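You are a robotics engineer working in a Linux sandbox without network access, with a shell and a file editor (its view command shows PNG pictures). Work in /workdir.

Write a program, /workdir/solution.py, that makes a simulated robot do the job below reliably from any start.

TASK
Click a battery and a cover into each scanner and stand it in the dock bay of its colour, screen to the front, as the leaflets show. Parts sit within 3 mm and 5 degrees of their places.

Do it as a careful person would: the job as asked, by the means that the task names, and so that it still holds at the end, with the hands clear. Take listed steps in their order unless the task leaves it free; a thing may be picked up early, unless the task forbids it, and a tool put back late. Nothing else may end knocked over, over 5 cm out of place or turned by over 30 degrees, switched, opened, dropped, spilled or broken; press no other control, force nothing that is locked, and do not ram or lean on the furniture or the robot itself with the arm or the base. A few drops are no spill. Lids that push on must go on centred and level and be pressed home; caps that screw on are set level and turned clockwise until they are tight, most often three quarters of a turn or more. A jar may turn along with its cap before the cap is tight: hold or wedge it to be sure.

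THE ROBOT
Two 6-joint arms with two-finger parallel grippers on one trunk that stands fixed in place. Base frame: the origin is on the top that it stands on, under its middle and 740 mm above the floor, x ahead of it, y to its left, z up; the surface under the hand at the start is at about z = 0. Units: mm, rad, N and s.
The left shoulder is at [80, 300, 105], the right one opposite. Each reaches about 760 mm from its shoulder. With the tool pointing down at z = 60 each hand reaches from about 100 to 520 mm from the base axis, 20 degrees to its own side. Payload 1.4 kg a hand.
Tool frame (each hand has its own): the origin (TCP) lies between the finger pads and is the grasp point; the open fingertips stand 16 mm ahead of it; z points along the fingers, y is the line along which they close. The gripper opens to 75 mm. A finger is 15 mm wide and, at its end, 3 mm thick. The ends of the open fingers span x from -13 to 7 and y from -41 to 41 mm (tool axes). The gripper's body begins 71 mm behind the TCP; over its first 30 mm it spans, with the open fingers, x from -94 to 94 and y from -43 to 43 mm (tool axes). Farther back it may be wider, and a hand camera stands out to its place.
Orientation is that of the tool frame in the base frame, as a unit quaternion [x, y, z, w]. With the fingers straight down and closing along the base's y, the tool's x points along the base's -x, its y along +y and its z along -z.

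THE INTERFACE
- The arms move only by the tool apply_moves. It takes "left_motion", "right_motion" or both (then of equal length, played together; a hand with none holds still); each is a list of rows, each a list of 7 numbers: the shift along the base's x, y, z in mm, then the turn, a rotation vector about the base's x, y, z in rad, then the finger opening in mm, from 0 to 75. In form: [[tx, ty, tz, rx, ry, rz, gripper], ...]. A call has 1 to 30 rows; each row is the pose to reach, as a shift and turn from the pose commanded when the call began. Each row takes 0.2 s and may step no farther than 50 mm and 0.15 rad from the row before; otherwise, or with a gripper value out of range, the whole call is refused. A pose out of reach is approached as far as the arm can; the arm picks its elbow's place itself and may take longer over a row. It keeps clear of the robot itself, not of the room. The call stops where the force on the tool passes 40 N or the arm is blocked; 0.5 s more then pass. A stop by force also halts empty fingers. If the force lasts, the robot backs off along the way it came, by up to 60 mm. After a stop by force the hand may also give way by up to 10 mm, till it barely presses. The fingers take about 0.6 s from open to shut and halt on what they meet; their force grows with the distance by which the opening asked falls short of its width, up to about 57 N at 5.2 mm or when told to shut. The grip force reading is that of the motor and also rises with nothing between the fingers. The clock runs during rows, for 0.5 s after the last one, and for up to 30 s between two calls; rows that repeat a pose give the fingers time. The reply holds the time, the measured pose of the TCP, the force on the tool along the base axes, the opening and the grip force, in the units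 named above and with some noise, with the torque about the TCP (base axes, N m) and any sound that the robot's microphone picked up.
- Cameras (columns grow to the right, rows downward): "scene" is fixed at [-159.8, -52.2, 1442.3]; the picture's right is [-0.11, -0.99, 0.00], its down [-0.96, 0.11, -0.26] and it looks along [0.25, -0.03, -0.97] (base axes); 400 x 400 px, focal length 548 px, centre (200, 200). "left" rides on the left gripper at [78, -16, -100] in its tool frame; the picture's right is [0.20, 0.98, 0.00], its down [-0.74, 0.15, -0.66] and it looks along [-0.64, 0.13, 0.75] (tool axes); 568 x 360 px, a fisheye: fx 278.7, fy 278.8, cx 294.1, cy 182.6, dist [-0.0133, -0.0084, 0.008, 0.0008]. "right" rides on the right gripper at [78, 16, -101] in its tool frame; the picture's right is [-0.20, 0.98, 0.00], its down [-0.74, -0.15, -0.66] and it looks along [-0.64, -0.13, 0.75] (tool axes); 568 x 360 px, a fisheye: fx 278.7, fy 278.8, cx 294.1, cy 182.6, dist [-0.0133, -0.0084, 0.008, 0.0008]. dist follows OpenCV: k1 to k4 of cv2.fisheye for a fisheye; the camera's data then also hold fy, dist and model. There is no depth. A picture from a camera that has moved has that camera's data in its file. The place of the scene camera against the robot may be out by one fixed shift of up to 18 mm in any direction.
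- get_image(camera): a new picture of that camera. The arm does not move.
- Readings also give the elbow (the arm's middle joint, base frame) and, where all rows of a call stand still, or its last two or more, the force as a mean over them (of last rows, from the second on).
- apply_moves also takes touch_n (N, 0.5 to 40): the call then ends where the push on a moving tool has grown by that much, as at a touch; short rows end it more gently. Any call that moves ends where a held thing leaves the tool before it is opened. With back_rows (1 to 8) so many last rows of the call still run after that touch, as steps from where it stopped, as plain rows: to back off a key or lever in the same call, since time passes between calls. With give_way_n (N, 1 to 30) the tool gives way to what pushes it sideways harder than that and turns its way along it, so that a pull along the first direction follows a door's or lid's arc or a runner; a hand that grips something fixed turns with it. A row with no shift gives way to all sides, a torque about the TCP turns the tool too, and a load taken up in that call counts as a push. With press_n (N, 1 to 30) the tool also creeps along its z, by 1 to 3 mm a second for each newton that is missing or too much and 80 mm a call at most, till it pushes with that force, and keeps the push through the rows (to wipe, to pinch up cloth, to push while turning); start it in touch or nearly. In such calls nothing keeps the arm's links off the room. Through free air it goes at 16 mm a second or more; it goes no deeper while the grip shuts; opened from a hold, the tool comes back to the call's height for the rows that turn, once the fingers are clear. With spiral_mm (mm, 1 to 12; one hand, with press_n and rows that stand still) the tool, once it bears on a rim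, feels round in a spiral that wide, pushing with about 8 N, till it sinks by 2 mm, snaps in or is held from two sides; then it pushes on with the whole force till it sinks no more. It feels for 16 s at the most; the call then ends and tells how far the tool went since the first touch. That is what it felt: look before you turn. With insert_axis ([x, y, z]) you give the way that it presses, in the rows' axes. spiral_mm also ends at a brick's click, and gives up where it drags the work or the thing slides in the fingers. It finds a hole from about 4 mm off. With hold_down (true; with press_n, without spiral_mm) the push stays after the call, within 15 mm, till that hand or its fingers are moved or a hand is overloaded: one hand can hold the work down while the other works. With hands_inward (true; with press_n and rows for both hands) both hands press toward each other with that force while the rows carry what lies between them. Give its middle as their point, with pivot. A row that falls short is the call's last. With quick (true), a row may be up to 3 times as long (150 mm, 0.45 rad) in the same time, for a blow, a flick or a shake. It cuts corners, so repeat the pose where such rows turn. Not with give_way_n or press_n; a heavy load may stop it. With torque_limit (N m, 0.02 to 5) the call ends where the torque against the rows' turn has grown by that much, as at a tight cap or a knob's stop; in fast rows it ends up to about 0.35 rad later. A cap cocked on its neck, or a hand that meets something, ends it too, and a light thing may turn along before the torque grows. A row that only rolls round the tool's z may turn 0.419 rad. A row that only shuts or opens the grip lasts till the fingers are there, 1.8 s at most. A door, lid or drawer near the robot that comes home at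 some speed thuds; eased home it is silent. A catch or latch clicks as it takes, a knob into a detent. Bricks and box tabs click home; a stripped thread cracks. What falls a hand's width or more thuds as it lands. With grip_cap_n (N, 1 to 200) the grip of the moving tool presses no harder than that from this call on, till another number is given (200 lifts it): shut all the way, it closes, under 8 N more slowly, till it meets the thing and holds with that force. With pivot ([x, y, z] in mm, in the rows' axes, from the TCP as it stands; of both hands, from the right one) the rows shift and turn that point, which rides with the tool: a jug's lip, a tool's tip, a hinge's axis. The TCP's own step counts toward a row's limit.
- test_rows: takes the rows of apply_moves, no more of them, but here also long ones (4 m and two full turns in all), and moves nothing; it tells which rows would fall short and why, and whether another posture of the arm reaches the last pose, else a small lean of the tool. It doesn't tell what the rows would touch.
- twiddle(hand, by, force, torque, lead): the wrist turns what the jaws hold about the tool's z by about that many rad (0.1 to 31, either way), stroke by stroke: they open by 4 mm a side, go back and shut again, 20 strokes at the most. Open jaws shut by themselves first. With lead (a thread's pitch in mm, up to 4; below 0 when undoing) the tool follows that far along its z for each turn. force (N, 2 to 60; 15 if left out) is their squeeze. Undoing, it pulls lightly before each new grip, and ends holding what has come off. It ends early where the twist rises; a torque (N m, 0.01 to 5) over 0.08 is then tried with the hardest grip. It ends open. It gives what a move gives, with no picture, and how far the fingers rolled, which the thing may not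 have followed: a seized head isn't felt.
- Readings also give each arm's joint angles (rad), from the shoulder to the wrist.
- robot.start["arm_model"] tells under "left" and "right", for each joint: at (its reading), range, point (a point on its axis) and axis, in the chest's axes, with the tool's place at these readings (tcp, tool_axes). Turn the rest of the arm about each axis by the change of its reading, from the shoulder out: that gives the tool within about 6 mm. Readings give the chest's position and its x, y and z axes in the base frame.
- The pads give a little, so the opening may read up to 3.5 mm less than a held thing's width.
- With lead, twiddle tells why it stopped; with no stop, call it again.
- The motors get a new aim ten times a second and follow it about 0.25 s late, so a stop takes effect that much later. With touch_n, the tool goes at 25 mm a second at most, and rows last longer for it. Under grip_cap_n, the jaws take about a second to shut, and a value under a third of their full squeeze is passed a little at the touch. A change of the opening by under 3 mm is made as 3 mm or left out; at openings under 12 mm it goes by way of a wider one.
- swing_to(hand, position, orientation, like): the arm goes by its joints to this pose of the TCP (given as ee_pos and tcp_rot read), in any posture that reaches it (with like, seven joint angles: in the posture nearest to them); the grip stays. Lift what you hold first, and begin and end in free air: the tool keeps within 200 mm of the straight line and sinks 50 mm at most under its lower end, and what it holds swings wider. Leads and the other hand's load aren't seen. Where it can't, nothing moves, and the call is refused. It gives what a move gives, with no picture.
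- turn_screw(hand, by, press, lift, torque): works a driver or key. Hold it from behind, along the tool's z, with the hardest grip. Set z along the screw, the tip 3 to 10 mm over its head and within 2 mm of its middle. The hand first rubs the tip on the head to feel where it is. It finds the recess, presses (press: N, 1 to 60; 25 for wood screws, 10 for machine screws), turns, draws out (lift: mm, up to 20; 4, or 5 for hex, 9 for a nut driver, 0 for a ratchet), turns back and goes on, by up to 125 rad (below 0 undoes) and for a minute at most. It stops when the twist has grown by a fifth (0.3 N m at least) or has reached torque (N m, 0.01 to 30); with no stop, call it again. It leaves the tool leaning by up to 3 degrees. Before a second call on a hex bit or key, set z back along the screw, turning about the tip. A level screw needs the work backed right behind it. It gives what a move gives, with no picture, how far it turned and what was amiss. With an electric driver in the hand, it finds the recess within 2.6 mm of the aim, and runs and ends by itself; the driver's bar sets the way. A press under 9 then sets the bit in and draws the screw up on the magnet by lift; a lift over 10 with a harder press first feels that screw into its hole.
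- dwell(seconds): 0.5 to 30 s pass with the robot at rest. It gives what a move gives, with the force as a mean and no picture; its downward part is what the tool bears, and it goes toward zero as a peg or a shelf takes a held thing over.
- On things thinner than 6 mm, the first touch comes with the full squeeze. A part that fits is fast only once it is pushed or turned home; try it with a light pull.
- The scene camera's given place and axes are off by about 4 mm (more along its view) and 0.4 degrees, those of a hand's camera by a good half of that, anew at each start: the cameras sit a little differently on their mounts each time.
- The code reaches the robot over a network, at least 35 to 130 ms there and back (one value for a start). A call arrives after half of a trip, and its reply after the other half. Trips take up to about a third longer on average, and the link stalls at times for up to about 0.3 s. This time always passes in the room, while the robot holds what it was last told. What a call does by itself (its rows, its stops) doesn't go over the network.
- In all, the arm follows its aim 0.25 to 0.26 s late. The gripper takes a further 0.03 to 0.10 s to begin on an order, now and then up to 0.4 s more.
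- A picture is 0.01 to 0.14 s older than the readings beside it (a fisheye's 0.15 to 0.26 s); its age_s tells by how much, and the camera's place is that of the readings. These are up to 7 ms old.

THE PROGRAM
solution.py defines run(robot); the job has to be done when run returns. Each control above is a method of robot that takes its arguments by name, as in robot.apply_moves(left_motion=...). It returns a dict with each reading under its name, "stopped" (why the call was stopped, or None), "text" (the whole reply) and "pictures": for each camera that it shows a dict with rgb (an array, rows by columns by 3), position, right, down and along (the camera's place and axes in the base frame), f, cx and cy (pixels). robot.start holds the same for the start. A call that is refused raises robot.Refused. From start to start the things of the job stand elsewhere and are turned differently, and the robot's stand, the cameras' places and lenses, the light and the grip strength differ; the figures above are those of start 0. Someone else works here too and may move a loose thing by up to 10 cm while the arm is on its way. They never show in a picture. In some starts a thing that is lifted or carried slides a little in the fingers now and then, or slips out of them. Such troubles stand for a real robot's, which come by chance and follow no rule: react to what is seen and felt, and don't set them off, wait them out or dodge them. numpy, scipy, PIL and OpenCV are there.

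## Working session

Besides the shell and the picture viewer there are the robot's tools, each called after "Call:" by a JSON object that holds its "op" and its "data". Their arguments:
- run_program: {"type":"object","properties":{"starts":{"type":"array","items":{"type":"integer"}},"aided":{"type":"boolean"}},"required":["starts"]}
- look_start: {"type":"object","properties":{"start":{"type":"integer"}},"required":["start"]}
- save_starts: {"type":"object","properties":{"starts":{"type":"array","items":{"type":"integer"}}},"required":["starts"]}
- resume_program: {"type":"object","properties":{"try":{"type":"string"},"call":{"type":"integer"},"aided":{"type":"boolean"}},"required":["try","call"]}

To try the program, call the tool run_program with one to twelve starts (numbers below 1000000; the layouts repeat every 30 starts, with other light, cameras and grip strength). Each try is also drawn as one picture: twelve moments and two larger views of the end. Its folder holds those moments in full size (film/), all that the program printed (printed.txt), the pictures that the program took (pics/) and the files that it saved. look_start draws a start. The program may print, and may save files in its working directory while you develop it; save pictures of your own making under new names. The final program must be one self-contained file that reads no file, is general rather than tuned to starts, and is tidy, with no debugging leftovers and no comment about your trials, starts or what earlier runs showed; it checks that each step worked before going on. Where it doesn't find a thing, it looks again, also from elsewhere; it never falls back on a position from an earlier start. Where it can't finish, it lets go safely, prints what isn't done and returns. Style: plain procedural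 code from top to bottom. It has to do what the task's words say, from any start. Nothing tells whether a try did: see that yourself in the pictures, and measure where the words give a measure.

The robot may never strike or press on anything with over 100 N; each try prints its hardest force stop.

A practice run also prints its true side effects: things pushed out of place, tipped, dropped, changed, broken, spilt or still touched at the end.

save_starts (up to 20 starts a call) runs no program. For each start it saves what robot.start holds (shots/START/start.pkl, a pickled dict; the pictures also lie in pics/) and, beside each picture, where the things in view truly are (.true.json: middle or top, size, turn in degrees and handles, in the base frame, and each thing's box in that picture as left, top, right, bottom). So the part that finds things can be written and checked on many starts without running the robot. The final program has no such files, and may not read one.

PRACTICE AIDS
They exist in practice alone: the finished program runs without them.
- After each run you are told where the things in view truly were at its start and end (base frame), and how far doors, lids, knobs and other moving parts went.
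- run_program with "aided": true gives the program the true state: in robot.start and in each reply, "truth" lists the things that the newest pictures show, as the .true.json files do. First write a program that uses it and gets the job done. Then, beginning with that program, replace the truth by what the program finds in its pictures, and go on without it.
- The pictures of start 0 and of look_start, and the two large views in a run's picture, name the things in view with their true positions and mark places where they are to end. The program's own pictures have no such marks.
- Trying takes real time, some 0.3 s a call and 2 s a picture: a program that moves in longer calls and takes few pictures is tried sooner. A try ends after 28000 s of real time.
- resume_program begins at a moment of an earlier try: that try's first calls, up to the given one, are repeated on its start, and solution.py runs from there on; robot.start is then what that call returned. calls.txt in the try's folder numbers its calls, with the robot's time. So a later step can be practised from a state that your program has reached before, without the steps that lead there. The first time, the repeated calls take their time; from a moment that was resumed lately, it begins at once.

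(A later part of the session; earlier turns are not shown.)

```bash
cd /workdir; cmp solution.py tmp/solution_048.py && cmp solution.py runs/048_start258/solution.py && echo "solution.py = tested final"; cat runs/048_*/printed.txt | sort | uniq -c | sort -rn; python3 - <<'EOF'
import cv2,glob,numpy as np,os
ims=[]
for run in sorted(glob.glob('runs/048_start*')):
    f=sorted(glob.glob(run+'/film/*.png'))[-1]; im=cv2.imread(f)
    im=cv2.resize(im,(400,400),interpolation=cv2.INTER_AREA); cv2.putText(im,run[-3:],(4,20),0,.7,(0,255,255),2); ims.append(im)
cv2.imwrite('tmp/b.png',np.vstack([np.hstack(ims[i:i+4]) for i in range(0,12,4)]))
EOF
```

```text
solution.py = tested final
     12 All four scanners stand in their bays.
      3 Trouble: no clear way for the right hand
      2 Trouble: the scanner is not seen in the fingers
      2 Trouble: the cover is not where it was
      1 Trouble: the scanner is not where it was
      1 Trouble: the move was stopped: the battery slipped out of the fingers
      1 Trouble: the battery has moved
      1 Trouble: no clear way for the left hand
```

View /workdir/tmp/b.png

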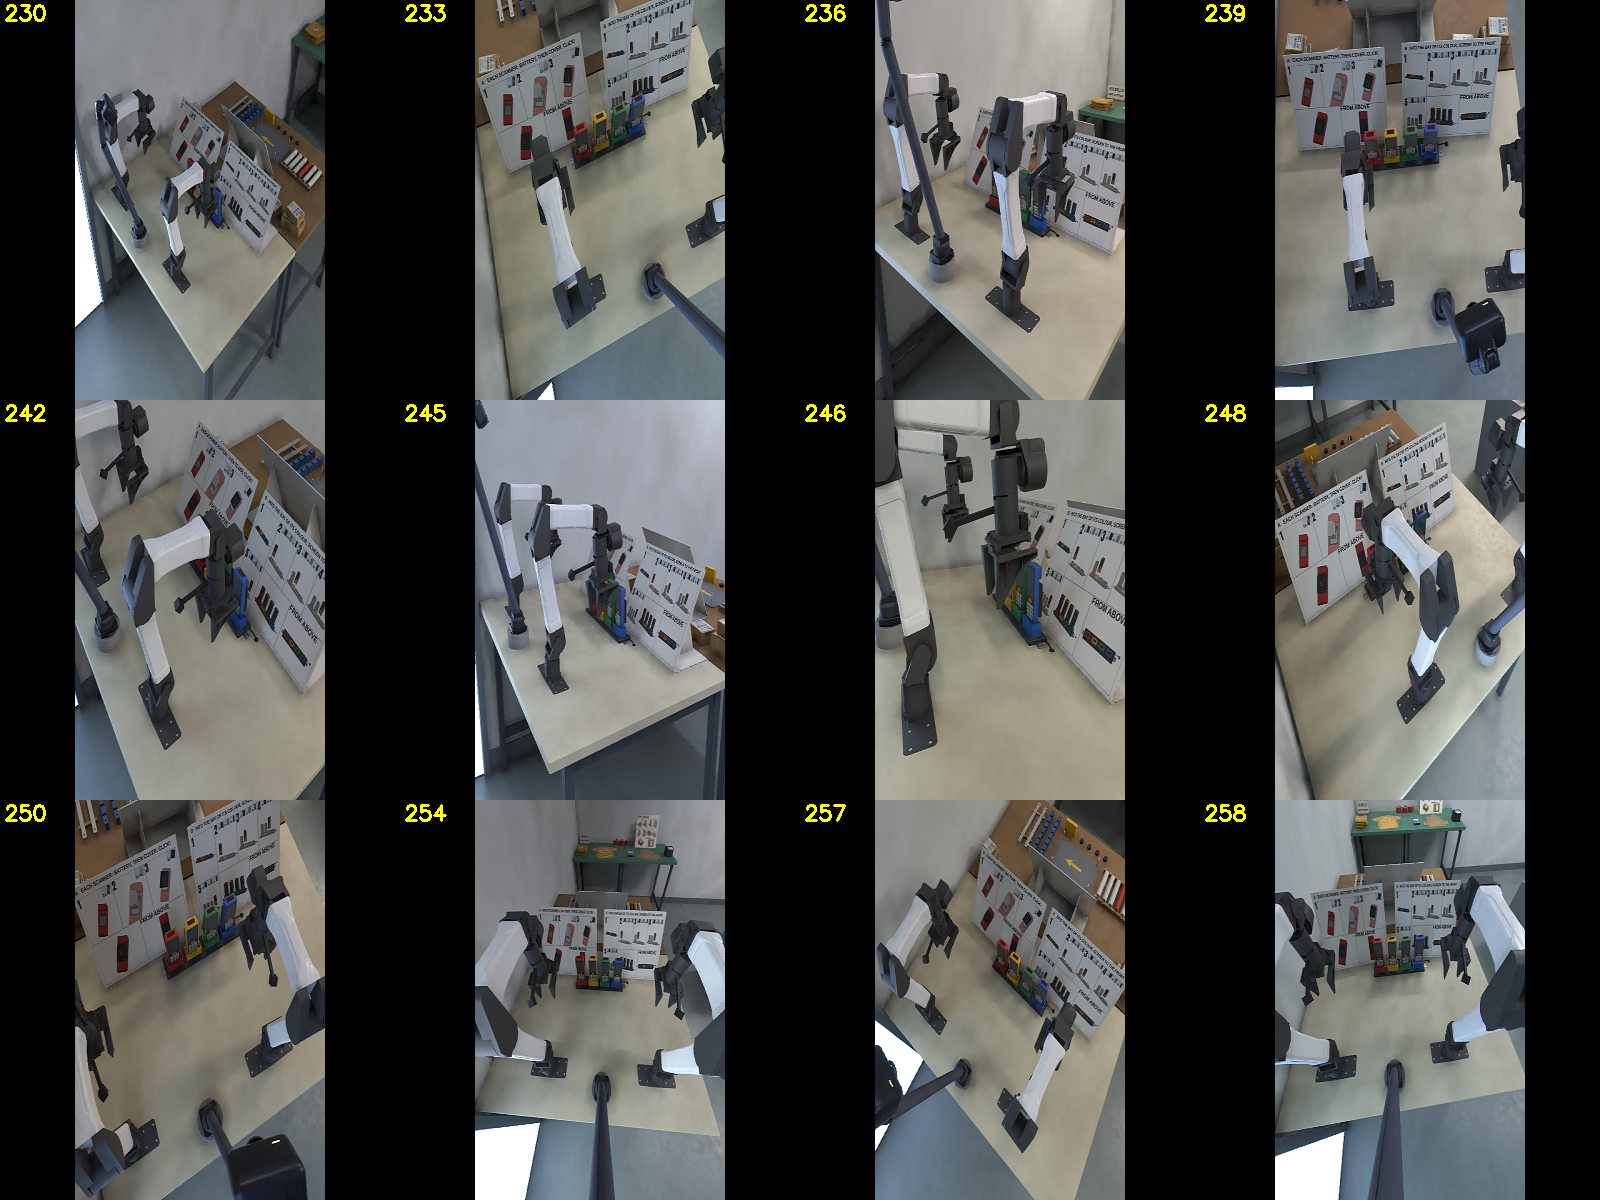

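```bash
cd /workdir && cmp solution.py runs/048_start258/solution.py && echo "identical to the tested build" && python3 -m py_compile solution.py && echo compiles && wc -l solution.py && (grep -nE "open\(|pickle|truth|imread|np\.load|imwrite" solution.py || echo "no file access, no truth")
```

```text
identical to the tested build
compiles
2230 solution.py
no file access, no truth
```

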